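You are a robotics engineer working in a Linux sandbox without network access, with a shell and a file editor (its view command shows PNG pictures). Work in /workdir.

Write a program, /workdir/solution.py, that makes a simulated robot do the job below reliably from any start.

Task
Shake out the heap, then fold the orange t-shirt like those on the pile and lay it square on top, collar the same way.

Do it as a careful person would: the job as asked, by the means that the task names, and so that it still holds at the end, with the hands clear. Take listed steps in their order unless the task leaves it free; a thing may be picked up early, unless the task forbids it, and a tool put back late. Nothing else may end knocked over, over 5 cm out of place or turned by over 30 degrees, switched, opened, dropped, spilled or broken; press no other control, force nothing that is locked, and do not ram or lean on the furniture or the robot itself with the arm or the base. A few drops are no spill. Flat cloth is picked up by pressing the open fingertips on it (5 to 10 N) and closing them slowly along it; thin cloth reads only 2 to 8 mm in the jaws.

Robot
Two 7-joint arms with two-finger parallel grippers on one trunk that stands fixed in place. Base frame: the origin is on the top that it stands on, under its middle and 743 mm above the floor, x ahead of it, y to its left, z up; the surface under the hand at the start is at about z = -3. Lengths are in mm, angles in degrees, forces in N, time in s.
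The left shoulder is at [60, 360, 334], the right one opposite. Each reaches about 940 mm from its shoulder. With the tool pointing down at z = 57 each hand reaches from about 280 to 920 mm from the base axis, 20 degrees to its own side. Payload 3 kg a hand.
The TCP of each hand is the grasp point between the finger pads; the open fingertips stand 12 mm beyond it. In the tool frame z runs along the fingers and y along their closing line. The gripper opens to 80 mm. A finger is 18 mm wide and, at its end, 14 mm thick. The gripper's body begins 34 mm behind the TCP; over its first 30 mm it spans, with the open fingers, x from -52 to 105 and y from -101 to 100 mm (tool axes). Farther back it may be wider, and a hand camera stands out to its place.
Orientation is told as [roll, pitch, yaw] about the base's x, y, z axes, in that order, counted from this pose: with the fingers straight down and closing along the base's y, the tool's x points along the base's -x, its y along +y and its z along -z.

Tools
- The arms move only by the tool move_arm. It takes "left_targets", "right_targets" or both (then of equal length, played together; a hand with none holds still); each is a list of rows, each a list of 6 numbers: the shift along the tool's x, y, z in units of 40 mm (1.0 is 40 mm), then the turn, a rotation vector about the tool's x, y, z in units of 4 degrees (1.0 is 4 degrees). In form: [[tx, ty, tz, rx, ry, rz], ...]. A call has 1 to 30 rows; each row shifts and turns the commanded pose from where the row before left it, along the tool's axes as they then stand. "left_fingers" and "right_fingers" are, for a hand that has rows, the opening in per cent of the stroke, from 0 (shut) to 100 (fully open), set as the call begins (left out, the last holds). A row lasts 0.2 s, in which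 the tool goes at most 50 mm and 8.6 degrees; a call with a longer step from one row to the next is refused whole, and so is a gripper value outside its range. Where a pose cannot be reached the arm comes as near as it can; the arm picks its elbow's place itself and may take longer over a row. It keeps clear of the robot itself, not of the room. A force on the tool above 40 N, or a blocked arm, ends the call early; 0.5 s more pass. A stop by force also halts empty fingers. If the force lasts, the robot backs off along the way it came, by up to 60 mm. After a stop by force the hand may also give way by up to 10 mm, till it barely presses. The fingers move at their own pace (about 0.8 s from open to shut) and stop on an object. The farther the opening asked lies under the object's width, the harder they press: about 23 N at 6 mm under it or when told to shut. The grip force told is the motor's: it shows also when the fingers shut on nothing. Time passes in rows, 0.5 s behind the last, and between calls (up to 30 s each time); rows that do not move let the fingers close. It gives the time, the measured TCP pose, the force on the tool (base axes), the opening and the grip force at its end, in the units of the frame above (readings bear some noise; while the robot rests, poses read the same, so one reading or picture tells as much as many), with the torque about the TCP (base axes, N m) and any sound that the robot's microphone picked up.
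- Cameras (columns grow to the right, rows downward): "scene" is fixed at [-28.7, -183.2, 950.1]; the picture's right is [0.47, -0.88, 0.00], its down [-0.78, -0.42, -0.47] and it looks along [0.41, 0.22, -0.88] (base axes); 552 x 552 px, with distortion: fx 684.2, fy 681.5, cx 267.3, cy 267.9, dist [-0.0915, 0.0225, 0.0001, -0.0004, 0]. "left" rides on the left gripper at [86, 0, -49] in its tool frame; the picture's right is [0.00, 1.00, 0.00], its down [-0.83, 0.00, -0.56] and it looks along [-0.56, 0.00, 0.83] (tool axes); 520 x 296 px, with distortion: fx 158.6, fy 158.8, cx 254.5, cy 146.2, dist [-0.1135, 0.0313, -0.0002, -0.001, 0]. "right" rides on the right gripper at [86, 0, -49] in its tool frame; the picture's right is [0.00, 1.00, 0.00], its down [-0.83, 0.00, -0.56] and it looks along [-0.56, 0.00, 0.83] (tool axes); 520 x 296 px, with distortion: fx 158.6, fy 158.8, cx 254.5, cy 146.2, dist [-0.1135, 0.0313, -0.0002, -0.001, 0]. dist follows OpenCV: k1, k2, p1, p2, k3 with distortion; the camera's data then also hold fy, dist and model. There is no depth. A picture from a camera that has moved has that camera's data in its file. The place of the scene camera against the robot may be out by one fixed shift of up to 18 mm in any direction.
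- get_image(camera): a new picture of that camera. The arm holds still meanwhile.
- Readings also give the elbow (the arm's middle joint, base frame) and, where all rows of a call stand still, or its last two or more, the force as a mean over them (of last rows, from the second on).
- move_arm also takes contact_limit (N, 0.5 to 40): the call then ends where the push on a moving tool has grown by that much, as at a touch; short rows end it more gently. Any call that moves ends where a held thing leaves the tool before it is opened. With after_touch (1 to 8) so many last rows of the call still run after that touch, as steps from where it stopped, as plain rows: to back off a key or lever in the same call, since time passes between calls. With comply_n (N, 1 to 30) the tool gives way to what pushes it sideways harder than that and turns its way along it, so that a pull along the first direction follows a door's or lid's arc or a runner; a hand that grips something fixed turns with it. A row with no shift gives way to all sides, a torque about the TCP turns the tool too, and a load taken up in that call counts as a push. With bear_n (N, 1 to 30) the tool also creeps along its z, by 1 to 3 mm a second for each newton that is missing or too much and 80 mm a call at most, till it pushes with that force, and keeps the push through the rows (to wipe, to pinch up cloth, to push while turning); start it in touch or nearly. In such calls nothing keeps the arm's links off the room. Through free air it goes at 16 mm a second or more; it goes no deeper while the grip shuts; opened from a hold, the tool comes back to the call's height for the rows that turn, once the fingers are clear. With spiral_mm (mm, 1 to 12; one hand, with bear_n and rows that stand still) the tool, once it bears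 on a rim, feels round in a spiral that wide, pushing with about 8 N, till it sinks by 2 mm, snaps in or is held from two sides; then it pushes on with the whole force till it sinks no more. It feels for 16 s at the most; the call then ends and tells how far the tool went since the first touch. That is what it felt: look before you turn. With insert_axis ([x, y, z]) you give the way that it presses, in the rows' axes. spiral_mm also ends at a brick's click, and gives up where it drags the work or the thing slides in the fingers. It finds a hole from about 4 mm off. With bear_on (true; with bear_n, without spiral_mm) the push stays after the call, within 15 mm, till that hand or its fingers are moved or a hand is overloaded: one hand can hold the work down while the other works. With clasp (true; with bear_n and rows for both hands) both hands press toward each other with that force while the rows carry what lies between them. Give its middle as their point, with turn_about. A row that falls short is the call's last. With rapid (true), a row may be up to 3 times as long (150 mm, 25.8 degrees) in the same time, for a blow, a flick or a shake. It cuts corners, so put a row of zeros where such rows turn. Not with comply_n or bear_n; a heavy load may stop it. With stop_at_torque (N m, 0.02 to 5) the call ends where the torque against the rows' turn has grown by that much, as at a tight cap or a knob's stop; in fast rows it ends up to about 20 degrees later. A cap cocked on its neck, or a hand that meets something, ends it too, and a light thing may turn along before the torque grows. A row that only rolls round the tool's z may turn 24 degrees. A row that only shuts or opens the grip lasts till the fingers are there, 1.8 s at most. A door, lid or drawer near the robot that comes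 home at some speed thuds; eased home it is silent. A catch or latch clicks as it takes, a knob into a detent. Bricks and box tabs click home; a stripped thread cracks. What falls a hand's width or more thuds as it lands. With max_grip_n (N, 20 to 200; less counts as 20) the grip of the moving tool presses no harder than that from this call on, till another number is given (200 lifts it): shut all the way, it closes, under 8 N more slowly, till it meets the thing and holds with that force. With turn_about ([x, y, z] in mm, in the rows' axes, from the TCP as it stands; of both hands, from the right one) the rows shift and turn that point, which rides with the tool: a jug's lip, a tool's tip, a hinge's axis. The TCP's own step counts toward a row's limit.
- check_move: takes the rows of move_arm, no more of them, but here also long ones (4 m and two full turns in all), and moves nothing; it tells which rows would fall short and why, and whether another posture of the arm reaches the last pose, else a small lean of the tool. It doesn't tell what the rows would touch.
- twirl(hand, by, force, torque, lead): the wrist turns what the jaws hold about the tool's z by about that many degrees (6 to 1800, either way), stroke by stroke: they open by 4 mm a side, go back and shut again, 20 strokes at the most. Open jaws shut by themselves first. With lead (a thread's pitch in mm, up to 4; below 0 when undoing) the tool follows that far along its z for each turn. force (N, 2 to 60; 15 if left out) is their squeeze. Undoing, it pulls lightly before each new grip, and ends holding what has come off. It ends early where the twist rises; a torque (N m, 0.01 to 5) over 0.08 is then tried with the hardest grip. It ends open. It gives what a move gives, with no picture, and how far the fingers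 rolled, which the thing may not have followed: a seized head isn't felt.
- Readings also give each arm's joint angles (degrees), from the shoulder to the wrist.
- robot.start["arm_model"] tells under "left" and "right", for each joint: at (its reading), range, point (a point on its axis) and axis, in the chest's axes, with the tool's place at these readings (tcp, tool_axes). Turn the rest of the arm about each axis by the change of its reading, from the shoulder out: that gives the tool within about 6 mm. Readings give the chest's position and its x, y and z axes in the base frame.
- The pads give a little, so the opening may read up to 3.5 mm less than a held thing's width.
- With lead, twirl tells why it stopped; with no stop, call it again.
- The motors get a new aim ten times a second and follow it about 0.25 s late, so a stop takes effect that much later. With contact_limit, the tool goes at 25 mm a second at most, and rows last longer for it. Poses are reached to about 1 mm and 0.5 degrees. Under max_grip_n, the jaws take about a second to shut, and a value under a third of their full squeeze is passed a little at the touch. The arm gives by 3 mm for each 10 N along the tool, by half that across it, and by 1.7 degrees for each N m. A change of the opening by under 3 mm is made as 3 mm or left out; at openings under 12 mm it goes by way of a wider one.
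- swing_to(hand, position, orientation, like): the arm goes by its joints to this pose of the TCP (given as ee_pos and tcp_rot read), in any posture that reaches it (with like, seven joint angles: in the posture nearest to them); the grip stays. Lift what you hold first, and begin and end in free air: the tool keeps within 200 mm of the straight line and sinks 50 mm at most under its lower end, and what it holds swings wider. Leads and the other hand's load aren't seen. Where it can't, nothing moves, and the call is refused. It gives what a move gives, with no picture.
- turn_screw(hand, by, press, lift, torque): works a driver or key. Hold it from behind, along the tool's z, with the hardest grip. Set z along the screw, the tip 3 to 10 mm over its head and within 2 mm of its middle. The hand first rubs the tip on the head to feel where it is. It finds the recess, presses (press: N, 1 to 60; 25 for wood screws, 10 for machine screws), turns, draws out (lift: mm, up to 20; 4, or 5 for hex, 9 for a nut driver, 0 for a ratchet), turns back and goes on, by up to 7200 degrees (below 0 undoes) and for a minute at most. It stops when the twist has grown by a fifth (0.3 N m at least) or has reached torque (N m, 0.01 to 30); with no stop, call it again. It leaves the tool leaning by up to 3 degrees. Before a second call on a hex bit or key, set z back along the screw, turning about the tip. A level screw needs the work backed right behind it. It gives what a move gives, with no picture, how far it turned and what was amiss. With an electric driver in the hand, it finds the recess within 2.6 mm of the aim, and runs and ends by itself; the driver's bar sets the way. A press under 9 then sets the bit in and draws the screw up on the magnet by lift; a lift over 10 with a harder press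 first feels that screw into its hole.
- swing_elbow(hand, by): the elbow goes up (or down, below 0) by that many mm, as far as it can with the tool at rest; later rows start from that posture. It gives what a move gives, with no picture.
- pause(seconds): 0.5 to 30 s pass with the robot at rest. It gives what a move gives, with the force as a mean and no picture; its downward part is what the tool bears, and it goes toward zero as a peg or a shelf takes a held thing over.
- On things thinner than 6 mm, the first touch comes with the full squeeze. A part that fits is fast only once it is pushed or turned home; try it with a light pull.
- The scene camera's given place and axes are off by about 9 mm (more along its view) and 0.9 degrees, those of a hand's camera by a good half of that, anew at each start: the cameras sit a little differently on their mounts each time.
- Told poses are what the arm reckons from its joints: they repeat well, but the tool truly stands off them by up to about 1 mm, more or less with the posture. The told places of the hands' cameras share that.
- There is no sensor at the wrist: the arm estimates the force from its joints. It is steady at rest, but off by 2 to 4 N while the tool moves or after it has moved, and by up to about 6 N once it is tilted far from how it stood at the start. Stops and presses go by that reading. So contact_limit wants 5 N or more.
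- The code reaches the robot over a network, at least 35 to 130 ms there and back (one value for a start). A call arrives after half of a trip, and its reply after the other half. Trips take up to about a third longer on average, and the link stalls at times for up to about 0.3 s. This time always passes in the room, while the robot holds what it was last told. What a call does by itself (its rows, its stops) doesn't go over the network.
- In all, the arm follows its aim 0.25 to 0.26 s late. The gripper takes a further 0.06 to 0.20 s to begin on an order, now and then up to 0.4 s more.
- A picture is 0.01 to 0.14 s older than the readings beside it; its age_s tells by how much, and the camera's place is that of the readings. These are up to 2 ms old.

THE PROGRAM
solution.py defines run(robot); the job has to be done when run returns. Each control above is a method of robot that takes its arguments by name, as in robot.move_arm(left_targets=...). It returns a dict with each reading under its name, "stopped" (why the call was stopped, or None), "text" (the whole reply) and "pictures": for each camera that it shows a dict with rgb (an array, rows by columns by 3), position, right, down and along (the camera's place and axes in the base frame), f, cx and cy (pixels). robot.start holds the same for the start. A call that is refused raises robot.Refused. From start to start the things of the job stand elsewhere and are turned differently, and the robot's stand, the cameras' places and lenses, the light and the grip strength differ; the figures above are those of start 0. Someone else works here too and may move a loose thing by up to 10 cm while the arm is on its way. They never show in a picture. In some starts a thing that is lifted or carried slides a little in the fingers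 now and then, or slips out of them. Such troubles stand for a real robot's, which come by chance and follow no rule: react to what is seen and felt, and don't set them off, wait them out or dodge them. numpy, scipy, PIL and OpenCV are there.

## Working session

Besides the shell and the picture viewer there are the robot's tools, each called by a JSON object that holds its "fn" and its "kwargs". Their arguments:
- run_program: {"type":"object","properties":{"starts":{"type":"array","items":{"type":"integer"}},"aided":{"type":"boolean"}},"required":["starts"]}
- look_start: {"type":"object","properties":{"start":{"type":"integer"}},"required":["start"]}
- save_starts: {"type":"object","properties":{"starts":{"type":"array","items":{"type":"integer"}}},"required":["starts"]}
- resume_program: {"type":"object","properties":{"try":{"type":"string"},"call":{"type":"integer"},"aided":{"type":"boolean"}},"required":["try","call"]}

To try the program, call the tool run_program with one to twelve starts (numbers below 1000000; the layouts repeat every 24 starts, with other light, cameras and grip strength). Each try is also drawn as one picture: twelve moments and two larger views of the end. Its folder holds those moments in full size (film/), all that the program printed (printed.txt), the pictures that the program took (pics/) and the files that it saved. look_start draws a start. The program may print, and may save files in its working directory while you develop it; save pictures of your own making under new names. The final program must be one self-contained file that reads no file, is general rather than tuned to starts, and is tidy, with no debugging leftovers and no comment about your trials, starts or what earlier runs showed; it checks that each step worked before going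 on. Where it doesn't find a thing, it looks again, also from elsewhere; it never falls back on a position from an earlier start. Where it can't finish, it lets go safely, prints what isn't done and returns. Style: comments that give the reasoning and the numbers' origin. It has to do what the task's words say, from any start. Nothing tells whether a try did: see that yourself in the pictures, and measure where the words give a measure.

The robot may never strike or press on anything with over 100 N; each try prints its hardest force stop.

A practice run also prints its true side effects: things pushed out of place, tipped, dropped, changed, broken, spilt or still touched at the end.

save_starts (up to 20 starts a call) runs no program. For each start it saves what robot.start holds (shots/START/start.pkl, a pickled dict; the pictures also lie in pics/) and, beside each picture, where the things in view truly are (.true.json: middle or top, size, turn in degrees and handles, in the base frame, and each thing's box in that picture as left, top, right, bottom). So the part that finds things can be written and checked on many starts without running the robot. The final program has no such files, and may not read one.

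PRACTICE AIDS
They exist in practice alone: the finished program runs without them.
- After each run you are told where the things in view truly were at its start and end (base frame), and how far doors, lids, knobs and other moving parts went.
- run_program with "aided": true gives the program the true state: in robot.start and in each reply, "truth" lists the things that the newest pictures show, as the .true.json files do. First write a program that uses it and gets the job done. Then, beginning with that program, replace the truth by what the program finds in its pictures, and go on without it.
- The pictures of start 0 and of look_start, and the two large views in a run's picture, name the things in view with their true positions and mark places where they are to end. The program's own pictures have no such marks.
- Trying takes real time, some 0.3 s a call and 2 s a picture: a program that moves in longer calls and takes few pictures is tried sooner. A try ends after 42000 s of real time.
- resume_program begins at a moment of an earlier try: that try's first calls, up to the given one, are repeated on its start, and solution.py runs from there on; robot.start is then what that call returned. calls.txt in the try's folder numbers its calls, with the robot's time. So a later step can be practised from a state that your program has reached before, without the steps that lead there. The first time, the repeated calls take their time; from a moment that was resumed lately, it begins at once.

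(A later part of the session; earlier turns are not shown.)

```bash
cd /workdir && python3 - <<'E'
import sys; sys.path.insert(0,'dev')
from ed import *
sub(P,"""    # Where the hand presses, both""","""    # An arm that reaches past the mast to the other side has to stay before it, and leans that way.
    passing = [hand for hand, way in first.items() if way[0, 0] > 0 > SIDE[hand] * room.pile.origin[1]]
    behind = np.isin(list(first), passing)[:, None] & (plain[..., 0] < 60)
    leans[behind, 1:] = 45 * heading(plain[behind, 3]) - plain[behind, 4:]
    # Where the hand presses, both""")
between(P,"            if first[hand][0, 0] > 0 > SIDE[hand] * room.pile.origin[1]:","                rooms.append(8","            if hand in passing:\n")
sub(J,"AMPLE - norm(corners - PACKET.outline).mean(-1) / 3","AMPLE - norm(corners - PACKET.outline).mean(-1)")
E
bash dev/build.sh dev/hook.py
cat > dev/t12.py <<'E'
import sys,pickle,os; sys.path.insert(0,'/workdir/dev'); os.chdir('/tmp')
exec(open('/workdir/solution.py').read())
L=[]
def log(*a): L.append(a)
def go(n):
    to,ta,po,pa=pickle.load(open('/workdir/dev/lay.pkl','rb'))[n]; table=Frame(to,ta); room=Room(table,Frame(po,pa)); L.clear()
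    P=list(carry_plans(room,Frame((400,0),pa)))
    return f'{n} {po} {wrap(pa)}\n'+'\n'.join('   '+('Q ' if w['left'][-1,2]>100 else '  ')+' '.join(map(str,l[1:])) for l,(s,w) in sorted(zip(L,P),key=lambda x:-x[1][0])[:3])
from multiprocessing import Pool
for r in Pool(2).map(go,[int(a) for a in sys.argv[1:]]): print(r)
E
export OMP_NUM_THREADS=1 OPENBLAS_NUM_THREADS=1; python3 dev/t12.py 5 11 14 15 16 17 18 22
```

```text
5 [-206.  -64.] -40.0
     -73 [ -2.5   8.8  -7.8  16.   54.  -99.3 100. ] ['right', 'left'] [44.9 22.6 63.2] mastL@8=-41 pilel@8=-4 jointL@6=10
   Q -75 [ -2.6   3.9  -5.9   8.9  27.4 -36.7  95.1] ['right', 'left'] [20.9 80.  59.6] mastL@7=-31 jointL@9=-6 nearl@9=9
   Q -80 [ -2.5   4.3  -5.5  16.8  34.6 -17.6 100. ] ['right', 'left'] [34.  79.5 67.4] mastL@7=-30 pilel@7=-13 jointL@7=-1
11 [-178.  -64.] -70.0
     -84 [-0.2 -0.6 -1.4 13.4  3.5 -3.2 91.8] ['right', 'left'] [31.7 68.2 58.4] mastL@8=-37 jointL@9=-11 pilel@9=-7
     -84 [-0.2 -0.6 -1.4 13.4  3.6 -3.2 91.9] ['right', 'left'] [31.7 68.2 58.4] mastL@8=-37 jointL@9=-11 pilel@9=-7
     -85 [-0.3 -1.  -2.5 12.5  5.2 -2.4 92.6] ['right', 'left'] [32.1 60.2 58.3] mastL@8=-38 arms@6=-16 jointL@9=-11
14 [-320.  -42.] -50.0
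   Q -25 [ 13.9 -26.6   1.4 185.7  97.6 -96.2 100. ] ['right', 'left'] [43.4 67.8 80. ] mastL@7=4 arms@5=11 jointR@5=14
   Q -26 [   8.5  -20.8   19.7  154.3   92.9 -100.   100. ] ['right', 'left'] [38.1 65.4 80. ] mastL@7=2 arms@5=8 jointR@5=14
   Q -29 [ -7.5  13.3  27.9 107.   94.8 -86.6  99.9] ['right', 'left'] [21.8 75.5 78.7] mastL@7=-0 pilel@7=1 arms@5=2
15 [-262.  -38.] -30.0
   Q -61 [ -0.7   1.5  -2.6  20.   82.7 -23.8 100. ] ['right', 'left'] [17.5 25.6 80. ] mastL@7=-36 pilel@7=-2 arms@5=8
     -76 [ -8.8  12.6  -5.7  26.8 147.2 -17.4  98.4] ['right', 'left'] [35.1 79.1 64.2] pilel@9=-37 mastL@9=-35 jointL@8=9
     -94 [ -3.1   7.5  -5.2  12.4 111.3 -71.7  69.9] ['right', 'left'] [31.7 35.1 60.2] mastL@7=-49 arms@5=-15 pilel@9=-11
16 [-164. -140.] -50.0
   Q -14 [-17.7  19.7 -30.1  15.6   0.    0.6  97.8] ['right', 'left'] [27.6 24.7 70.7] pilel@7=-0 arms@5=12 mastL@9=13
   Q -35 [-76.4  56.3   0.9   1.7  19.6   2.4  90.9] ['right', 'left'] [39.2 48.2 76.4] mastL@9=-9 arms@5=0 pilel@7=13
   Q -38 [-213.6   18.3  -13.3  113.2   11.3    2.7   60.8] ['right', 'left'] [54.7 55.4 79.4] pilel@7=-18 mastL@7=-9 arms@8=7
17 [-192. -156.] -40.0
   Q -79 [-1.7  8.4 -5.5 18.7  5.  -0.6 75.1] ['right', 'left'] [20.3 55.5 58.6] mastL@7=-37 arms@5=4 jointR@5=13
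   Q -84 [-1.4  7.5 -4.8 17.8  0.9 -0.2 60.6] ['right', 'left'] [18.9 61.5 58.9] mastL@7=-41 pilel@7=-23 arms@5=3
   Q -94 [-1.9  8.6 -7.7 25.7  0.2 -0.3 60.8] ['right', 'left'] [18.9 60.  58.6] mastL@7=-41 jointR@5=-34 pilel@7=-27
18 [-204. -142.] -30.0
   Q -17 [-13.4  35.7 -60.9  27.9  35.  -47.9 100. ] ['right', 'left'] [17. 27. 80.] pilel@7=-2 mastL@7=7 arms@7=11
     -80 [ 28.3 117.2 -18.8  80.6  84.1 -64.2 100. ] ['right', 'left'] [76.6 60.1 57.2] mastL@8=-42 arms@5=-22 pilel@8=-14
     -90 [-35.4  62.3 -80.   69.9  84.2 -71.8  64. ] ['right', 'left'] [79.9 45.1 68.8] mastL@9=-71 arms@5=-30 pilel@9=-9
22 [-186. -150.] -20.0
   Q -19 [  -8.9   44.5  -59.3   18.6   29.6 -100.   100. ] ['right', 'left'] [11.  18.5 80. ] pilel@7=-1 mastL@7=9 selfR@5=11
   Q -33 [-10.5  38.1 -43.7  15.4  16.  -69.9 100. ] ['right', 'left'] [29.8 55.7 80. ] mastL@7=-7 pilel@7=2 arms@6=8
     -87 [   0.5  127.2  -70.2    0.    92.8 -100.    65.3] ['right', 'left'] [39.4 48.2 59.2] mastL@9=-43 arms@5=-28 pilel@9=-3
```

```bash
cd /workdir && python3 - <<'E'
import sys; sys.path.insert(0,'dev')
from ed import *
between(P,"    behind = np.isin(list(first), passing)","    # Where the hand presses","    leans = np.array([(through_gap if hand in passing else leaned)(hand, way) - way for hand, way in first.items()])[..., 3:]\n")
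sub(P,"    leans = np.array([leaned(hand, way) - way for hand, way in first.items()])[..., 3:]\n","")
sub(A,"def elbow_and_wrist",'''def through_gap(hand, way):
    """The way with the wrist kept before the mast, where the hand goes past it on the other arm's side."""
    back = (70, -150 * SIDE[hand]) - way[:, :2]
    x, y = (np.minimum(norm(back) / HAND_LENGTH, 0.9)[:, None] * heading(angle_of(back) - way[:, 3])).T
    lean = np.degrees([np.arctan2(x, np.sqrt(1 - x * x - y * y)), -np.arcsin(y)])
    return np.where(back[:, :1] > 0, pose(way[:, :2], way[:, 2], way[:, 3], *lean), leaned(hand, way))


def elbow_and_wrist''')
between(P,"    numbers = [(0, -300, 300)","def drag_plans",'''    crews = itertools.product(((0, 0), (0, 1), (1, 0)), (HANDS, HANDS[::-1]))
    for (turned, hands), (quitter, short) in itertools.product(crews, ((None, 0), (far_hand, 0), (far_hand, 90), (far_hand, 180))):
        numbers = [(0, -300, 300), (0, -300, 300), (0, -80, 80), (10, 0, 200), (short, 0, 260), (0, -100, 100),
                   (100 if quitter else 50, 50, 110)]
        course = functools.partial(carry_course, room, packet, hands, turned, quitter)
        ways, _ = course(np.array(numbers)[:, 0])
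        crossed = (ways["left"] - ways["right"])[[0, OVER_PILE], 1].min() < -60
        if not crossed and least(clearances({hand: leaned(hand, way[:1]) for hand, way in ways.items()})) > -25:
            score, ways = eased(room, course, numbers)
            yield score - 8 * bool(quitter), ways


''')
E
bash dev/build.sh dev/hook.py
export OMP_NUM_THREADS=1 OPENBLAS_NUM_THREADS=1; time python3 dev/t12.py 5 11 14 15 16 17 18 22
```

```text
5 [-206.  -64.] -40.0
   Q -18 [ -3.3   9.2 -10.8  19.6  63.1   4.3 107.6] ['right', 'left'] [15.  22.2 80. ] mastL@7=4 pilel@7=6 arms@6=13
   Q -22 [ -8.3  28.3 -60.5   4.5 108.5 -16.  107.6] ['right', 'left'] [22.2 25.3 60. ] mastL@8=8 arms@9=12 jointL@7=18
   Q -26 [-40.   64.  -42.4  52.6 119.  -32.2 110. ] ['right', 'left'] [32.4 28.1 79.5] arms@5=-0 mastL@7=5 jointR@5=15
11 [-178.  -64.] -70.0
   Q -15 [-25.8  51.7 -23.   77.5  60.7  67.6 101.5] ['right', 'left'] [39.4 18.7 71.6] mastL@7=9 arms@8=14 jointR@5=14
   Q -32 [ -7.9  38.3 -21.7  12.9  96.8  44.1 110. ] ['right', 'left'] [49.6 31.6 80. ] arms@5=-16 mastL@9=3 jointR@5=15
   Q -34 [ -7.1  35.2 -18.8  12.8  97.6  41.4 110. ] ['right', 'left'] [40.2 36.8 80. ] arms@5=-17 mastL@5=-1 jointR@5=14
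14 [-320.  -42.] -50.0
   Q -24 [  7.3 -15.1  -1.6 200.   99.1 -84.8 110. ] ['right', 'left'] [38.3 69.4 80. ] mastL@7=4 arms@7=11 jointR@5=14
   Q -30 [-27.2  25.8  -3.6 119.7 152.3  -4.3 110. ] ['right', 'left'] [63.3 60.4 75.9] mastL@7=-1 arms@8=9 jointR@5=14
   Q -31 [-22.7   8.3 -18.2  71.3 157.4   6.4 110. ] ['right', 'left'] [37.3 69.4 79.9] mastL@7=-4 arms@5=5 jointR@5=15
15 [-262.  -38.] -30.0
   Q -24 [ -1.7   7.9  -5.6  19.4 118.4 -27.1 110. ] ['right', 'left'] [17.7 24.6 80. ] mastL@7=2 arms@6=12 jointL@9=16
   Q -25 [  4.8  17.2 -11.2  23.4 126.  -15.4 110. ] ['right', 'left'] [20.5 23.8 80. ] mastL@7=3 arms@6=10 jointL@6=16
   Q -33 [ -2.7  33.1 -34.8  25.  175.9 -40.6 110. ] ['right', 'left'] [27.3 41.7 76.2] arms@5=-1 mastL@8=3 selfR@5=19
16 [-164. -140.] -50.0
   Q -13 [-21.   25.2 -29.9  20.    0.    0.   97.5] ['right', 'left'] [27.3 23.5 71.1] pilel@7=-0 arms@5=14 mastL@5=14
   Q -33 [ -6.5  22.3 -18.4  13.5   0.6   0.   89.8] ['right', 'left'] [19.8 23.4 63.4] pilel@7=-2 mastL@9=-1 arms@9=-1
   Q -33 [ -5.9  22.  -13.6  15.    0.6   0.   89.8] ['right', 'left'] [19.8 26.5 63.4] pilel@7=-2 mastL@9=-1 arms@9=-1
17 [-192. -156.] -40.0
   Q -16 [-96.6  60.7 -15.3  11.6   3.2  -6.6 110. ] ['right', 'left'] [19.6 30.9 80. ] mastL@7=8 arms@7=12 mastR@4=14
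   Q -19 [-86.6  60.8  -6.2   1.1   0.    0.  109.8] ['right', 'left'] [27.3 34.6 75.7] mastL@7=5 arms@7=10 jointR@5=15
   Q -35 [-79.1  53.7 -27.7  96.5  11.1   1.2 103.6] ['right', 'left'] [80. 80. 80.] nearr@5=6 jointR@5=6 mastL@7=6
18 [-204. -142.] -30.0
   Q -15 [ -6.9  67.2 -73.4  30.3  29.4 -70.4 109.7] ['right', 'left'] [ 6.5 11.2 80. ] pilel@7=1 mastL@7=12 arms@7=14
   Q -15 [-12.7  62.5 -75.9  29.1  29.6 -64.1 109.8] ['right', 'left'] [ 7.3 11.6 80. ] pilel@7=2 mastL@7=11 mastR@4=14
   Q -21 [-16.7  36.1 -44.4  37.1  32.6  21.4 110. ] ['right', 'left'] [24.2 40.3 80. ] mastL@7=3 arms@6=11 jointR@6=15
22 [-186. -150.] -20.0
   Q -18 [  31.    85.4  -41.8   45.9   26.2 -100.   108.2] ['right', 'left'] [10.3  8.5 80. ] pilel@7=8 selfR@5=12 mastL@7=13
   Q -18 [  -2.1   74.4  -51.9   18.    26.1 -100.   108.3] ['right', 'left'] [ 9.4 13.2 80. ] selfR@5=12 mastL@7=13 arms@7=14
   Q -32 [ -5.   -2.4  -5.9  22.3 108.7  92.5 110. ] ['right', 'left'] [48.2 80.  80. ] piler@8=5 selfR@5=7 mastR@5=10
real	0m26.047s
user	0m43.238s
sys	0m3.449s
```

```bash
cd /workdir && cat > dev/dry0.py <<'E'
_REAL=(Job.survey,View,find_print,Job.check_pile); import builtins
E
cat > dev/dry.py <<'E'
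HEAP=[None]
def _sv(self):
    global View,find_print
    k=View,find_print; View,find_print=_REAL[1:3]; _REAL[0](self); dump_=0
    t=_TRUTH['pile']; tp=Frame(t['centre'][:2],t['yaw']+90); o=tp.offset_of(self.room.pile); OUT.append('pile(%.1f %.1f %.1f)'%(*o[0],o[1]))
    View,find_print=k; HEAP[0]=self.last_seen; ST.update(pts=self.last_seen+Grid((0,0),90,3).xy.reshape(-1,2),front=False)
    Job.picture=lambda s,h:None
Job.survey=_sv
_f3=Arms.follow
def follow(self,ways,*a,**k):
    W={h:np.array(w,float,ndmin=2) for h,w in ways.items()}
    if HEAP[0] is not None:
        for h,w in W.items():
            near=norm(w[:,:2]-HEAP[0])<300
            if near.any() and (w[:,0]>0).all(): near[:]=True
            w[near&(w[:,0]>0),2]=np.maximum(w[near&(w[:,0]>0),2],105); w[:,2]=np.maximum(w[:,2],25)
    return _f3(self,W,*a,**k)
Arms.follow=follow
Job.press=lambda self,ways,opening,th: self.arms.follow({hand: raised(way[0], th) for hand, way in ways.items()}, CALM, opening)
Arms.opening=lambda s,h:3
Job.let_go=lambda s:s.arms.rise(HANDS,180)
_r4=run
def run(robot):
    _r4(robot); builtins.print(' '.join(OUT))
E
bash dev/build.sh dev/hook.py dev/dry0.py dev/simhook.py dev/dry.py; head -30 solution.py | tail -3; grep -n "OMP\|threads" -r dev/hook.py
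```

```text
def unit(v):
```

{"fn": "run_program", "kwargs": {"starts": [5,11,14,15,16,17,18,22,0,7,23,12], "aided": true}}

```text
start 5: the program ran to its end; ended at 73 s after 58 calls; force stops 0; side effects: none; picture: runs/034_start5/film.png
truly, at the start (base frame, mm): orange t-shirt middle [223.0, 96.0, 33.0], its own corners (two of the hem, then the upper outer ends) [[202.0, 34.0, -1.0], [198.0, 104.0, -1.0], [296.0, 166.0, 1.0], [267.0, 92.0, -2.0]], the middle of its top edge [253.0, 88.0, 66.0], 17% lying open
truly, at the end (base frame, mm): orange t-shirt middle [223.0, 96.0, 33.0], its own corners (two of the hem, then the upper outer ends) [[202.0, 34.0, -1.0], [198.0, 104.0, -1.0], [296.0, 166.0, 1.0], [267.0, 92.0, -2.0]], the middle of its top edge [253.0, 88.0, 66.0], 17% lying open; folded orange t-shirt middle [-211.0, -65.0, 29.0], turned -128.0 degrees; folded orange t-shirt middle [-202.0, -74.0, 8.0], turned -131.0 degrees
<Not done: the shirt or the pile can't be found>

start 11: the program ran to its end; ended at 374 s after 162 calls; force stops 0; side effects: none; picture: runs/034_start11/film.png
truly, at the start (base frame, mm): orange t-shirt middle [330.0, 77.0, 29.0], its own corners (two of the hem, then the upper outer ends) [[277.0, 39.0, -5.0], [314.0, 98.0, -5.0], [430.0, 91.0, -2.0], [363.0, 47.0, -6.0]], the middle of its top edge [349.0, 53.0, 62.0], 17% lying open
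truly, at the end (base frame, mm): orange t-shirt middle [330.0, 76.0, 28.0], its own corners (two of the hem, then the upper outer ends) [[277.0, 39.0, -5.0], [314.0, 97.0, -5.0], [430.0, 91.0, -2.0], [363.0, 47.0, -6.0]], the middle of its top edge [350.0, 48.0, 57.0], 17% lying open; folded orange t-shirt middle [-190.0, -75.0, 25.0], turned -160.0 degrees; folded orange t-shirt middle [-199.0, -89.0, 4.0], turned -162.0 degrees
pile(-7.0 5.9 -0.1) T40 E38 G25d fo32 fo81 sl11 fo28 sl-46 ca-42 dr6

start 14: the program ran to its end; ended at 392 s after 169 calls; force stops 0; side effects: none; picture: runs/034_start14/film.png
truly, at the start (base frame, mm): orange t-shirt middle [139.0, 68.0, 31.0], its own corners (two of the hem, then the upper outer ends) [[104.0, 14.0, -3.0], [117.0, 82.0, -3.0], [228.0, 117.0, 0.0], [181.0, 52.0, -4.0]], the middle of its top edge [166.0, 53.0, 64.0], 17% lying open
truly, at the end (base frame, mm): orange t-shirt middle [139.0, 67.0, 30.0], its own corners (two of the hem, then the upper outer ends) [[104.0, 14.0, -3.0], [117.0, 82.0, -3.0], [228.0, 117.0, 0.0], [181.0, 52.0, -4.0]], the middle of its top edge [172.0, 47.0, 56.0], 17% lying open; folded orange t-shirt middle [-316.0, -53.0, 27.0], turned -147.0 degrees; folded orange t-shirt middle [-321.0, -68.0, 6.0], turned -149.0 degrees
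pile(-6.4 5.2 0.1) T37 E16 G23s fo32 sl24 fo31 sl24 fo32 sl-37 ca-60 dr42

start 15: the program ran to its end; ended at 372 s after 171 calls; force stops 0; side effects: none; picture: runs/034_start15/film.png
truly, at the start (base frame, mm): orange t-shirt middle [200.0, 131.0, 32.0], its own corners (two of the hem, then the upper outer ends) [[155.0, 84.0, -2.0], [180.0, 148.0, -2.0], [295.0, 163.0, 1.0], [238.0, 108.0, -2.0]], the middle of its top edge [223.0, 111.0, 65.0], 17% lying open
truly, at the end (base frame, mm): orange t-shirt middle [199.0, 129.0, 30.0], its own corners (two of the hem, then the upper outer ends) [[155.0, 84.0, -2.0], [180.0, 148.0, -2.0], [296.0, 163.0, 1.0], [238.0, 108.0, -2.0]], the middle of its top edge [227.0, 103.0, 60.0], 17% lying open; folded orange t-shirt middle [-260.0, -53.0, 28.0], turned -124.0 degrees; folded orange t-shirt middle [-250.0, -62.0, 7.0], turned -127.0 degrees
pile(-9.1 3.0 -0.1) T26 E39 G24d fo43 fo26 sl15 sl26 fo32 sl-39 dr-43 <Beginning anew: the right hand fell short of its aim> <Not done: the shirt is not folded and on the pile>

start 16: the program ran to its end; ended at 374 s after 167 calls; force stops 0; side effects: none; picture: runs/034_start16/film.png
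truly, at the start (base frame, mm): orange t-shirt middle [265.0, 100.0, 29.0], its own corners (two of the hem, then the upper outer ends) [[253.0, 36.0, -5.0], [239.0, 104.0, -5.0], [328.0, 179.0, -2.0], [309.0, 101.0, -5.0]], the middle of its top edge [296.0, 96.0, 62.0], 17% lying open
truly, at the end (base frame, mm): orange t-shirt middle [269.0, 99.0, 27.0], its own corners (two of the hem, then the upper outer ends) [[253.0, 36.0, -5.0], [239.0, 104.0, -5.0], [329.0, 180.0, -2.0], [309.0, 101.0, -5.0]], the middle of its top edge [318.0, 97.0, 38.0], 18% lying open; folded orange t-shirt middle [-156.0, -139.0, 25.0], turned -144.0 degrees; folded orange t-shirt middle [-161.0, -156.0, 4.0], turned -147.0 degrees
pile(-4.5 9.2 0.2) T39 E37 G29d fo31 fo25 sl23 sl25 sl25 fo25 ca-28 <Beginning anew: stopped in row 10 (left hand): the arm was b> <Not done: the shirt is not folded and on the pile>

start 17: the program ran to its end; ended at 333 s after 146 calls; force stops 0; side effects: none; picture: runs/034_start17/film.png
truly, at the start (base frame, mm): orange t-shirt middle [299.0, 53.0, 30.0], its own corners (two of the hem, then the upper outer ends) [[261.0, 1.0, -4.0], [277.0, 68.0, -4.0], [389.0, 99.0, -2.0], [340.0, 36.0, -5.0]], the middle of its top edge [325.0, 36.0, 63.0], 17% lying open
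truly, at the end (base frame, mm): orange t-shirt middle [299.0, 52.0, 29.0], its own corners (two of the hem, then the upper outer ends) [[261.0, 1.0, -4.0], [277.0, 68.0, -4.0], [390.0, 99.0, -2.0], [340.0, 36.0, -5.0]], the middle of its top edge [328.0, 30.0, 56.0], 18% lying open
pile(-9.1 5.1 0.2) T40 E37 G39h fo29 sl22 fo32 sl20 fo31 ca-27 <Beginning anew: the right hand fell short of its aim> <Not done: the shirt is not folded and on the pile>

start 18: the program ran to its end; ended at 334 s after 158 calls; force stops 0; side effects: none; picture: runs/034_start18/film.png
truly, at the start (base frame, mm): orange t-shirt middle [296.0, 52.0, 31.0], its own corners (two of the hem, then the upper outer ends) [[289.0, -12.0, -3.0], [270.0, 54.0, -3.0], [352.0, 137.0, 0.0], [340.0, 58.0, -3.0]], the middle of its top edge [326.0, 51.0, 64.0], 17% lying open
truly, at the end (base frame, mm): orange t-shirt middle [296.0, 52.0, 31.0], its own corners (two of the hem, then the upper outer ends) [[289.0, -12.0, -3.0], [270.0, 54.0, -3.0], [352.0, 137.0, 0.0], [340.0, 58.0, -3.0]], the middle of its top edge [326.0, 51.0, 64.0], 17% lying open; folded orange t-shirt middle [-196.0, -147.0, 27.0], turned -121.0 degrees; folded orange t-shirt middle [-186.0, -156.0, 6.0], turned -124.0 degrees
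pile(-7.9 5.6 0.4) T40 E36 G29d fo28 fo36 sl23 fo24 ca-35 dr73

start 22: the program ran to its end; ended at 309 s after 138 calls; force stops 0; side effects: none; picture: runs/034_start22/film.png
truly, at the start (base frame, mm): orange t-shirt middle [214.0, 36.0, 31.0], its own corners (two of the hem, then the upper outer ends) [[211.0, -29.0, -3.0], [188.0, 37.0, -3.0], [266.0, 123.0, -1.0], [258.0, 44.0, -4.0]], the middle of its top edge [245.0, 36.0, 64.0], 17% lying open
truly, at the end (base frame, mm): orange t-shirt middle [215.0, 36.0, 31.0], its own corners (two of the hem, then the upper outer ends) [[211.0, -29.0, -3.0], [188.0, 37.0, -3.0], [266.0, 123.0, -1.0], [258.0, 44.0, -4.0]], the middle of its top edge [245.0, 36.0, 64.0], 17% lying open; folded orange t-shirt middle [-186.0, -156.0, 27.0], turned -104.0 degrees; folded orange t-shirt middle [-178.0, -165.0, 6.0], turned -107.0 degrees
pile(-7.9 7.8 -0.2) T18 E29 G39h fo49 fo6 fo8 ca-39 dr50

start 0: the program ran to its end; ended at 300 s after 139 calls; force stops 0; side effects: none; picture: runs/034_start0/film.png
truly, at the start (base frame, mm): orange t-shirt middle [198.0, -199.0, 32.0], its own corners (two of the hem, then the upper outer ends) [[259.0, -222.0, -2.0], [189.0, -223.0, -2.0], [131.0, -122.0, 1.0], [205.0, -155.0, -2.0]], the middle of its top edge [208.0, -169.0, 65.0], 17% lying open; folded orange t-shirt middle [526.0, -571.0, 28.0], turned -57.0 degrees; folded orange t-shirt middle [536.0, -570.0, 7.0], turned -59.0 degrees
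truly, at the end (base frame, mm): orange t-shirt middle [198.0, -198.0, 32.0], its own corners (two of the hem, then the upper outer ends) [[259.0, -222.0, -2.0], [189.0, -223.0, -2.0], [131.0, -122.0, 1.0], [205.0, -155.0, -2.0]], the middle of its top edge [209.0, -170.0, 65.0], 17% lying open; folded orange t-shirt middle [526.0, -571.0, 28.0], turned -57.0 degrees; folded orange t-shirt middle [536.0, -570.0, 7.0], turned -59.0 degrees
pile(-6.2 4.6 0.9) T40 E35 G29d fo30 fo23 fo-5 sl-13 dr5

start 7: the program ran to its end; ended at 349 s after 221 calls; force stops 0; side effects: none; picture: runs/034_start7/film.png
truly, at the start (base frame, mm): orange t-shirt middle [146.0, -155.0, 35.0], its own corners (two of the hem, then the upper outer ends) [[196.0, -195.0, 1.0], [130.0, -175.0, 1.0], [105.0, -62.0, 4.0], [165.0, -115.0, 1.0]], the middle of its top edge [163.0, -130.0, 69.0], 17% lying open; folded orange t-shirt middle [435.0, -476.0, 31.0], turned -23.0 degrees; folded orange t-shirt middle [443.0, -465.0, 10.0], turned -26.0 degrees
truly, at the end (base frame, mm): orange t-shirt middle [148.0, -156.0, 33.0], its own corners (two of the hem, then the upper outer ends) [[196.0, -195.0, 1.0], [130.0, -175.0, 1.0], [105.0, -60.0, 4.0], [165.0, -115.0, 1.0]], the middle of its top edge [175.0, -144.0, 64.0], 17% lying open; folded orange t-shirt middle [435.0, -476.0, 31.0], turned -23.0 degrees; folded orange t-shirt middle [443.0, -465.0, 10.0], turned -26.0 degrees
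pile(-9.8 4.8 -0.2) T40 E25 G15s fo24 fo-13 sl16 fo33 dr104

start 23: the program ran to its end; ended at 299 s after 184 calls; force stops 0; side effects: none; picture: runs/034_start23/film.png
truly, at the start (base frame, mm): orange t-shirt middle [167.0, 23.0, 33.0], its own corners (two of the hem, then the upper outer ends) [[230.0, 4.0, 0.0], [160.0, -2.0, -1.0], [95.0, 93.0, 2.0], [170.0, 67.0, -1.0]], the middle of its top edge [174.0, 53.0, 67.0], 17% lying open; folded orange t-shirt middle [332.0, -363.0, 29.0], turned -52.0 degrees; folded orange t-shirt middle [349.0, -368.0, 8.0], turned -55.0 degrees
truly, at the end (base frame, mm): orange t-shirt middle [168.0, 23.0, 33.0], its own corners (two of the hem, then the upper outer ends) [[230.0, 4.0, 0.0], [160.0, -2.0, -1.0], [95.0, 93.0, 2.0], [170.0, 67.0, -1.0]], the middle of its top edge [175.0, 53.0, 66.0], 17% lying open; folded orange t-shirt middle [332.0, -363.0, 29.0], turned -52.0 degrees; folded orange t-shirt middle [349.0, -368.0, 8.0], turned -55.0 degrees
pile(-10.5 6.9 0.2) T-14 E10 G5d fo14 sl11 fo20 sl13 sl26 sl25 sl25 <Beginning anew: a fold could not be made> <Not done: the shirt is not folded and on the pile>

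start 12: the program ran to its end; ended at 331 s after 159 calls; force stops 0; side effects: none; picture: runs/034_start12/film.png
truly, at the start (base frame, mm): orange t-shirt middle [219.0, 35.0, 31.0], its own corners (two of the hem, then the upper outer ends) [[270.0, 76.0, -3.0], [235.0, 15.0, -3.0], [119.0, 17.0, 0.0], [184.0, 63.0, -3.0]], the middle of its top edge [198.0, 58.0, 65.0], 17% lying open; folded orange t-shirt middle [582.0, 227.0, 27.0], turned 56.0 degrees; folded orange t-shirt middle [572.0, 236.0, 6.0], turned 54.0 degrees
truly, at the end (base frame, mm): orange t-shirt middle [219.0, 36.0, 31.0], its own corners (two of the hem, then the upper outer ends) [[270.0, 76.0, -3.0], [235.0, 15.0, -3.0], [119.0, 17.0, 0.0], [184.0, 63.0, -3.0]], the middle of its top edge [199.0, 59.0, 64.0], 17% lying open; folded orange t-shirt middle [582.0, 227.0, 27.0], turned 56.0 degrees; folded orange t-shirt middle [572.0, 236.0, 6.0], turned 54.0 degrees
pile(-10.0 7.5 0.7) T17 E-26 G-9d fo-3 sl-2 fo7 sl-3 sl23 fo12 sl-55 ca-3
```

```bash
cd /workdir; for n in 5 16 17 15; do echo == $n; grep -E "SWING|CHECK|FAIL|READY" runs/034_start$n/log.txt | cut -c1-330 | tail -12; done
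```

```text
== 5
== 16
[193s] READY 23 ['left', 'right'] jointL@4=30 nearl@1=53 fingr@0=93
[207s] CHECK left hand would fall short: row 7 (row 7: the arm would meet the other arm; short by 17.0 mm and 7.0 degrees; no clear posture reaches the last pose from here) {'left': [[424.0, 360.0, 16.0, -147.0, -9.0, 5.0], [435.0, 344.0, 32.0, -147.0, -9.0, 5.0], [523.0, 208.0, 176.0, -147.0, -9.0, 0.0], [560.0, 151.0, 176.0, -
[210s] SWING left [373.  273.7 124.  -57.    1.2   0. ] it found no way there; nothing moved
[216s] READY 25 ['left', 'right'] jointL@0=30 nearl@4=55 fingr@0=67
[232s] CHECK left hand would fall short: row 7 (row 7: the arm would meet the other arm; short by 21.0 mm and 7.0 degrees; no clear posture reaches the last pose from here) {'left': [[421.0, 355.0, 16.0, -146.0, -9.0, 5.0], [432.0, 338.0, 32.0, -146.0, -9.0, 5.0], [522.0, 204.0, 175.0, -146.0, -9.0, 0.0], [560.0, 147.0, 175.0, -
[234s] SWING left [370.4 268.4 124.  -56.2   1.6   0. ] it found no way there; nothing moved
[240s] READY 25 ['left', 'right'] jointL@0=30 nearl@4=54 fingr@0=64
[256s] READY 25 ['left', 'right'] farl@5=25 jointL@5=25 arms@0=27
[309s] CHECK left hand would fall short: row 6, 7, 8 (row 6: the arm would meet the robot's body; short by 10.0 mm and 2.0 degrees; another posture of the arm reaches the last pose) {'right': [[392.0, 70.0, 20.0, 35.0, -9.0, -5.0], [403.0, 54.0, 42.0, 35.0, -9.0, -5.0], [466.0, -37.0, 184.0, 35.0, -8.0, -0.0], [477.0, -54.0, 316
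[312s] CHECK left hand would fall short: row 6, 7, 8, 9 (row 6: the arm would meet the robot's body; short by 25.0 mm and 4.0 degrees; another posture of the arm reaches the last pose) {'right': [[392.0, 70.0, 20.0, 35.0, -9.0, -5.0], [403.0, 54.0, 42.0, 35.0, -8.0, -5.0], [466.0, -37.0, 184.0, 35.0, -7.0, 0.0], [477.0, -54.0, 3
[322s] READY -28 ['right', 'left'] arms@5=1 mastL@8=9 jointR@5=15
[355s] FAIL stopped in row 10 (left hand): the arm was blocked (arm near the other arm); the commanded pose is now the measured one {'right': array([-221.6, -162.7,  152. ,   27.1,   -7.5,   -7.5]), 'left': array([ -63.7,  -78.3,  152. , -134.3,  -20.1,  -66.5])} t: 372.9 | left_ee_pos: [2.2, -206.4, 313.7] | left_tcp_rot: [-5.5
== 17
[170s] SWING right [299.1 415.8 126.    3.4 -15.2   6.4] it found no way there; nothing moved
[171s] SWING right [299.1 415.8 126.    3.4 -15.2   6.4] it found no way there; nothing moved
[176s] CHECK left hand would fall short: row 3, 4, 5 (row 3: the arm would meet the other arm; short by 7.0 mm and 0.0 degrees; another posture of the arm reaches the last pose) {'right': [[612.0, 318.0, 16.0, 203.0, 34.0, -7.0], [611.0, 302.0, 25.0, 199.0, 40.0, -11.0], [609.0, 269.0, 62.0, 182.0, 29.0, 0.0], [608.0, 249.0, 62.
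[179s] SWING left [241.6 116.2 124.   -3.3  10.3   0. ] it found no way there; nothing moved
[183s] READY 22 ['left', 'right'] jointL@4=30 nearl@1=54 mastL@4=54
[199s] READY 32 ['right', 'left'] nearl@3=32 jointL@3=32 farr@0=34
[225s] READY 20 ['left', 'right'] jointL@1=31 nearl@1=53 jointR@4=73
[279s] READY 31 ['left', 'right'] jointR@0=31 arms@0=32 jointL@1=33
[321s] CHECK left hand would fall short: row 6, 7, 8 (row 6: the arm would meet the robot's body; short by 40.0 mm and 7.0 degrees; no clear posture reaches the last pose from here; it does with the tool turned by [-8.0, -11.0, 6.0] degrees about the base axes) {'right': [[463.0, -59.0, 20.0, 88.0, -10.0, -5.0], [483.0, -60.0, 4
[324s] CHECK left hand would fall short: row 6, 7, 9 (row 6: the arm would meet the robot's body; short by 150.0 mm and 13.0 degrees; no clear posture reaches the last pose from here; it does with the tool turned by [-8.0, -10.0, 8.0] degrees about the base axes) | right hand would fall short: row 6, 7, 8, 9 (row  {'right': [[46
[329s] READY -27 ['right', 'left'] mastL@7=5 arms@7=12 jointR@7=15
[338s] FAIL the right hand fell short of its aim {'right': array([-122.2, -332.7,  333.9,   57.1,    8.9,  -29.6]), 'left': array([ -10.8, -192.5,  333.9, -107.8,  -23.7,  -12.1])} t: 331.1 | left_ee_pos: [226.2, -99.0, 314.3] | left_tcp_rot: [-5.4, -20.2, -112.6] | left_contact_force: [2.3, 0.3, 1.5] | left_ft_torque: [-0.03, 0
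== 15
[295s] SWING left [ 465.2  234.4  124.  -119.3    0.     0. ] it found no way there; nothing moved
[299s] READY 26 ['left', 'right'] jointR@4=63 nearr@4=85 jointL@0=126
[312s] READY 32 ['right', 'left'] nearl@2=32 jointL@2=32 mastL@4=33
[341s] READY -39 ['left'] mastL@4=150 arms@4=172 jointR@0=176
[376s] CHECK left hand would fall short: row 6, 7, 8, 9 (row 6: the arm would meet the robot's body; short by 19.0 mm and 2.0 degrees; no clear posture reaches the last pose from here; it does with the tool turned by [-13.0, -8.0, 0.0] degrees about the base axes) | right hand would fall short: row 9 (row 9: the a {'right': [[17
[377s] CHECK left hand would fall short: row 6, 7, 8, 9, 10 (row 6: the arm would meet the robot's body; short by 15.0 mm and 2.0 degrees; no clear posture reaches the last pose from here; it does with the tool turned by [-12.0, -9.0, -2.0] degrees about the base axes) {'right': [[173.0, -92.0, 20.0, 56.0, 8.0, -5.0], [189.0, -1
[378s] CHECK left hand would fall short: row 7, 8, 9, 10 (row 7: the arm would meet the robot's body; short by 18.0 mm and 5.0 degrees; no clear posture reaches the last pose from here; it does with the tool turned by [9.0, 6.0, -11.0] degrees about the base axes) | right hand would fall short: row 9, 10 (row 9: t {'right': [[17
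[386s] CHECK left hand would fall short: row 8, 9, 10 (row 8: the arm would meet the robot's body; short by 41.0 mm and 25.0 degrees; no clear posture reaches the last pose from here; it does with the tool turned by [10.0, -8.0, -27.0] degrees about the base axes) | right hand would fall short: row 9 (row 9: the a {'right': [[17
[391s] CHECK left hand would fall short: row 8, 9, 10 (row 8: the arm would meet the robot's body; short by 46.0 mm and 30.0 degrees; no clear posture reaches the last pose from here; it does with the tool turned by [7.0, -8.0, -28.0] degrees about the base axes) | right hand would fall short: row 9, 10 (row 9: th {'right': [[17
[395s] CHECK left hand would fall short: row 7, 8, 9, 10 (row 7: the arm would meet the robot's body; short by 54.0 mm and 21.0 degrees; no clear posture reaches the last pose from here) {'right': [[173.0, -92.0, 20.0, 226.0, -8.0, 5.0], [189.0, -103.0, 42.0, 227.0, -9.0, 13.0], [280.0, -165.0, 184.0, 212.0, -8.0, 21.0], [297.0,
[402s] READY -43 ['right'] mastR@5=13 jointR@5=14 nearr@5=14
[414s] FAIL the right hand fell short of its aim {'right': array([-354.5,   14.6,   68. ,   55.9,   -0.2,   -9.9])} t: 370.1 | left_ee_pos: [400.1, 479.7, 400.3] | left_tcp_rot: [-0.1, 0.0, -0.1] | left_contact_force: [0.3, 0.5, 0.0] | left_ft_torque: [-0.04, 0.09, -0.15] | left_gripper_width: 80.0 | left_grip_force: 0.1 | left_
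```

```bash
cd /workdir && grep FAIL runs/034_start17/log.txt | cut -c200-1500; grep FAIL runs/034_start16/log.txt | cut -c260-1500; grep FAIL runs/034_start15/log.txt | cut -c400-1500; echo; cat runs/034_*/log.txt | grep CHECK | sed 's/.*CHECK //; s/short by.*//; s/row [0-9, ]*//g' | sort | uniq -c; grep -c SWING runs/034_*/log.txt | tr '\n' ' '; grep CHECK runs/034_start23/log.txt | cut -c1-900 | tail -1; cut -c1-200 runs/034_start5/log.txt | tail -8
```

```text
_pos: [226.2, -99.0, 314.3] | left_tcp_rot: [-5.4, -20.2, -112.6] | left_contact_force: [2.3, 0.3, 1.5] | left_ft_torque: [-0.03, 0.26, -0.03] | left_gripper_width: 0.0 | left_grip_force: 23.2 | left_joint angles: [110.9, -18.5, -44.1, 139.9, 7.9, 43.3, -51.7] | left_elbow: [128.9, 381.1, 653.0] | right_ee_pos: [186.8, -224.9, 312.3] | right_tcp_rot: [-20.8, 0.9, 60.4] | right_contact_force: [0.4, 0.9, -1.3] | right_ft_torque: [-0.01, 0.03, -0.29] | right_gripper_width: 0.0 | right_grip_force: 14.8 | right_joint angles: [88.5, -80.4, -15.2, 173.8, -33.3, 96.4, 25.9] | right_elbow: [74.0, -659.1, 464.9] | right hand out of reach, approached as far as the arm can: row 8 (row 8: the arm would meet the robot's body; short by 26.0 mm and 3.0 degrees) | left joints allow a turn about the tool's z of: [200.0, -180.0] | right joints allow a turn about the tool's z of: [50.0, 0.0] | chest position: [0.2, -0.1, 333.9] | chest axes: [[1.0, 0.0003, 0.0], [-0.0003, 1.0, 0.0], [0.0, 0.0, 1.0]]
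5])} t: 372.9 | left_ee_pos: [2.2, -206.4, 313.7] | left_tcp_rot: [-5.5, -26.9, -114.3] | left_contact_force: [-1.6, -1.3, 2.4] | left_ft_torque: [0.21, -0.1, 0.18] | left_gripper_width: 0.0 | left_grip_force: 8.5 | left_joint angles: [164.7, -10.9, -69.8, 134.2, 9.6, 26.7, -30.2] | left_elbow: [111.0, 294.0, 649.9] | right_ee_pos: [-84.7, -258.9, 421.6] | right_tcp_rot: [-16.8, -18.5, -79.1] | right_contact_force: [-0.9, -0.5, -1.1] | right_ft_torque: [0.01, -0.1, 0.09] | right_gripper_width: 0.0 | right_grip_force: 17.9 | right_joint angles: [24.6, -98.6, 29.7, 145.1, 28.1, 151.8, 119.5] | right_elbow: [-251.0, -457.8, 358.1] | left joints allow a turn about the tool's z of: [10.0, 0.0] | right joints allow a turn about the tool's z of: [0.0, -10.0] | chest position: [-0.0, -0.0, 333.9] | chest axes: [[1.0, 0.0, 0.0], [0.0, 1.0, 0.0], [0.0, 0.0, 1.0]] | stops so far: 1 | stopped in row 10 (left hand): the arm was blocked (arm near the other arm); the commanded pose is now the measured one
lbow: [-53.2, 323.9, 638.1] | right_ee_pos: [7.5, -162.7, 108.0] | right_tcp_rot: [-15.7, 22.7, 66.4] | right_contact_force: [0.9, -1.8, -0.2] | right_ft_torque: [0.27, 0.09, -0.08] | right_gripper_width: 0.0 | right_grip_force: 27.9 | right_joint angles: [70.0, -17.0, 40.1, 172.1, 16.4, 50.1, 22.8] | right_elbow: [-1.0, -372.0, 655.2] | right hand out of reach, approached as far as the arm can: row 1 (row 1: the arm would meet the robot's body; short by 15.0 mm and 1.0 degrees) | right joints allow a turn about the tool's z of: [20.0, 0.0] | chest position: [0.1, 0.0, 333.9] | chest axes: [[1.0, 0.0, 0.0], [0.0, 1.0, 0.0], [0.0, 0.0, 1.0]] | stops so far: 2

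      1 left hand would fall short: (: joint 1, 7 at its end (1 is at the shoulder); 
      3 left hand would fall short: (: the arm is stretched; 
     11 left hand would fall short: (: the arm would meet the other arm; 
     20 left hand would fall short: (: the arm would meet the robot's body; 
      1 right hand would fall short: (: the arm would meet the other arm; 
      1 right hand would fall short: (: the arm would meet the robot's body; 
runs/034_start0/log.txt:0 runs/034_start11/log.txt:2 runs/034_start12/log.txt:1 runs/034_start14/log.txt:3 runs/034_start15/log.txt:4 runs/034_start16/log.txt:8 runs/034_start17/log.txt:6 runs/034_start18/log.txt:7 runs/034_start22/log.txt:1 runs/034_start23/log.txt:33 runs/034_start5/log.txt:0 runs/034_start7/log.txt:60 [274s] CHECK left hand would fall short: row 7 (row 7: the arm would meet the other arm; short by 17.0 mm and 5.0 degrees; another posture of the arm reaches the last pose) {'left': [[363.0, 283.0, 16.0, -137.0, -14.0, 4.0], [377.0, 269.0, 32.0, -137.0, -9.0, 5.0], [487.0, 149.0, 176.0, -137.0, -9.0, 0.0], [534.0, 100.0, 176.0, -137.0, -9.0, -5.0], [642.0, -17.0, 57.0, -137.0, -9.0, -15.0], [665.0, -42.0, 32.0, -137.0, -5.0, -11.0], [682.0, -60.0, 32.0, -137.0, -0.0, -5.0]], 'right': [[232.0, 163.0, 16.0, 43.0, -9.0, -5.0], [245.0, 148.0, 32.0, 43.0, -9.0, -5.0], [357.0, 28.0, 177.0, 43.0, -9.0, 0.0], [403.0, -22.0, 177.0, 43.0, -9.0, 5.0], [512.0, -139.0, 58.0, 43.0, -9.0, 15.0], [535.0, -164.0, 32.0, 43.0, -9.0, 15.0], [552.0, -182.0, 32.0, 43.0, -9.0, 15.0]]}
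[58s] t=57.6 survey>stay 1 80   l:[299.8, 180.2, 400.0, -0.1, 59.9, -0.1] F[-1.4, -1.6, -0.9] w80.0 r:[300.2, -180.1, 400.2, 0.3, 59.9, 0.2] F[2.3, -0.1, 0.9] w80.0
[61s] swing left [490. 330. 350.   0.  15.   0.] 59.6 [4.3, -11.7, -0.8, 126.6, 1.0, 80.2, 3.1] None
[62s] swing right [ 490. -330.  350.    0.   15.    0.] 61.4 [4.7, -11.6, -1.1, 126.6, 0.7, 80.1, 3.7] None
[63s] t=62.2 survey>stay 1 80   l:[489.6, 329.8, 350.2, -0.1, 15.1, -0.2] F[0.2, -1.3, -0.2] w80.0 r:[490.2, -330.1, 350.0, -0.2, 15.1, -0.2] F[-1.0, 0.1, 1.0] w80.0
[67s] swing left [400. 480. 400.   0.   0.   0.] 64.9 [-18.5, -35.8, -0.7, 142.6, -0.3, 73.2, -19.2] None
[72s] swing right [-262.9  -30.   280.   150.    17.     0. ] 70.9 [113.8, -1.8, 22.1, 126.1, -3.7, 72.2, -12.5] None
[73s] t=71.6 view>stay 1 80   r:[-262.8, -29.7, 279.9, 149.8, 17.1, -0.1] F[1.3, 0.3, -0.7] w80.0
[75s] t=73.3 <lambda>>rise 1 None   l:[400.1, 480.6, 399.8, -0.3, 0.0, -0.2] F[-0.7, -0.3, -0.5] w80.0 r:[-262.8, -29.7, 279.9, 149.8, 17.1, -0.1] F[1.3, 0.3, -0.6] w80.0
```

```bash
cd /workdir && ls runs/034_start5/pics/*.png | wc -l; python3 dev/tile.py view/a.png 3 1 $(ls runs/034_start5/pics/*.png | tail -1) $(for n in 11 14 17 23 12; do ls runs/034_start$n/pics/*.png | tail -1; done)
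```

```text
24
```

View /workdir/view/a.png

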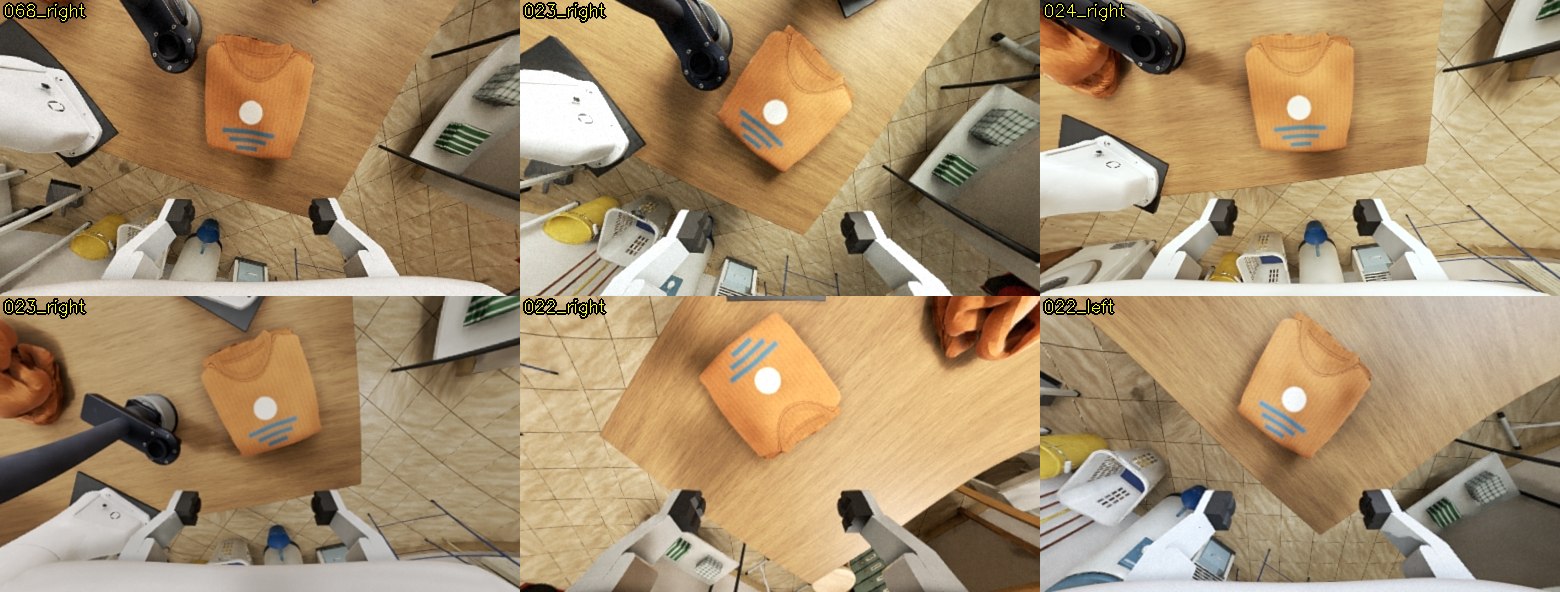

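```bash
cd /workdir && cat dev/geo.py | head -30; ls runs/034_start5/pics | head -8; cat > dev/t13.py <<'E'
import sys,glob,json; sys.path.insert(0,'/workdir/dev')
from show import *
import geo
ims=[]
for n in (5,11,14,17,22,0,23,12):
    fs=sorted(f for f in glob.glob(f'runs/034_start{n}/pics/*.png') if '/000' not in f); P=[geo.load(f) for f in fs]
    cams={h:HandCamera(P[k:6:2]) for k,h in enumerate(HANDS)}
    views=[View(p,cams[h]) for k,h in enumerate(HANDS) for p in P[k:6:2]]
    table=find_table(views); pile=find_pile(views,table,0)
    v=View(P[6],cams['left' if 'left' in fs[6] else 'right']); pr=find_print([v],42,pile,110)
    c=pr and find_cloth(views[::3],table,0,pr)
    print(n,pile.place.round(),pr and pr.place.round(),c and c.area)
    f=pr or pile
    g=Grid((0,0),150,1); im=np.ascontiguousarray(np.nan_to_num(rgbmap(v,f.to_base(g.xy),38)).astype(np.uint8)[...,::-1])
    cv2.polylines(im,[np.int32(g.index(PACKET.outline)[:,::-1])],True,(0,0,0)); cv2.polylines(im,[np.int32(g.index(PACKET.outline+(8,-6))[:,::-1])],True,(255,0,0))
    ims.append(np.ascontiguousarray(im[::-1,::-1]))
tile(ims,4,'view/a.png',['']*8)
E
python3 dev/t13.py
```

```text
import numpy as np, cv2
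def project(pic, P):
    P=np.asarray(P,float); d=P-np.asarray(pic['position'])
    z=d@np.asarray(pic['along']); zz=np.maximum(z,1e-6)
    x=d@np.asarray(pic['right'])/zz; y=d@np.asarray(pic['down'])/zz
    k1,k2,p1,p2,k3=pic['dist']; r2=x*x+y*y
    g=1+r2*(k1+r2*(k2+r2*k3))
    u=(x*g+2*p1*x*y+p2*(r2+2*x*x))*pic['f']+pic['cx']
    v=(y*g+p1*(r2+2*y*y)+2*p2*x*y)*pic['fy']+pic['cy']
    return np.stack([u,v],-1), z
def ortho(pic, x0,x1,y0,y1,res,z=0):
    X,Y=np.meshgrid(np.arange(x1,x0,-res),np.arange(y1,y0,-res),indexing='ij')
    uv,d=project(pic,np.stack([X,Y,np.full(X.shape,z)],-1))
    h,w=pic['rgb'].shape[:2]
    ok=(d>1)&(uv[...,0]>=0)&(uv[...,0]<=w-1)&(uv[...,1]>=0)&(uv[...,1]<=h-1)
    uv=np.clip(uv,-10,5000).astype(np.float32)
    im=cv2.remap(pic['rgb'],uv[...,0],uv[...,1],cv2.INTER_CUBIC)
    im[~ok]=0
    return im,ok
import json,glob
def load(f):
    f=f[:-4] if f.endswith('.png') else f
    p=json.load(open(f+'.json')); p={k:(np.array(v) if isinstance(v,list) else v) for k,v in p.items()}
    p['rgb']=cv2.imread(f+'.png')[...,::-1].copy(); return p
def survey(s):
    d=glob.glob(f'/workdir/runs/00[67]_start{s}')[0]
    return [load(f) for f in sorted(glob.glob(d+'/pics/*.png'))[3:]]
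000_left.json
000_left.png
000_right.json
000_right.png
000_scene.json
000_scene.png
004_left.json
004_left.png
5 [-204.  -64.  320.] None None
11 [-172.  -64.  290.] [-187.  -66.  290.] 29259
14 [-308.  -42.  310.] [-315.  -45.  303.] 32481
17 [-186. -156.  320.] [-204. -154.  322.] 30492
22 [-174. -150.  340.] [-192. -146.  346.] 31644
0 [ 524. -566.   30.] [ 518. -570.   34.] 29448
23 [ 326. -362.   40.] [ 320. -364.   38.] 30501
12 [584. 212. 140.] [586. 215. 147.] 31941
```

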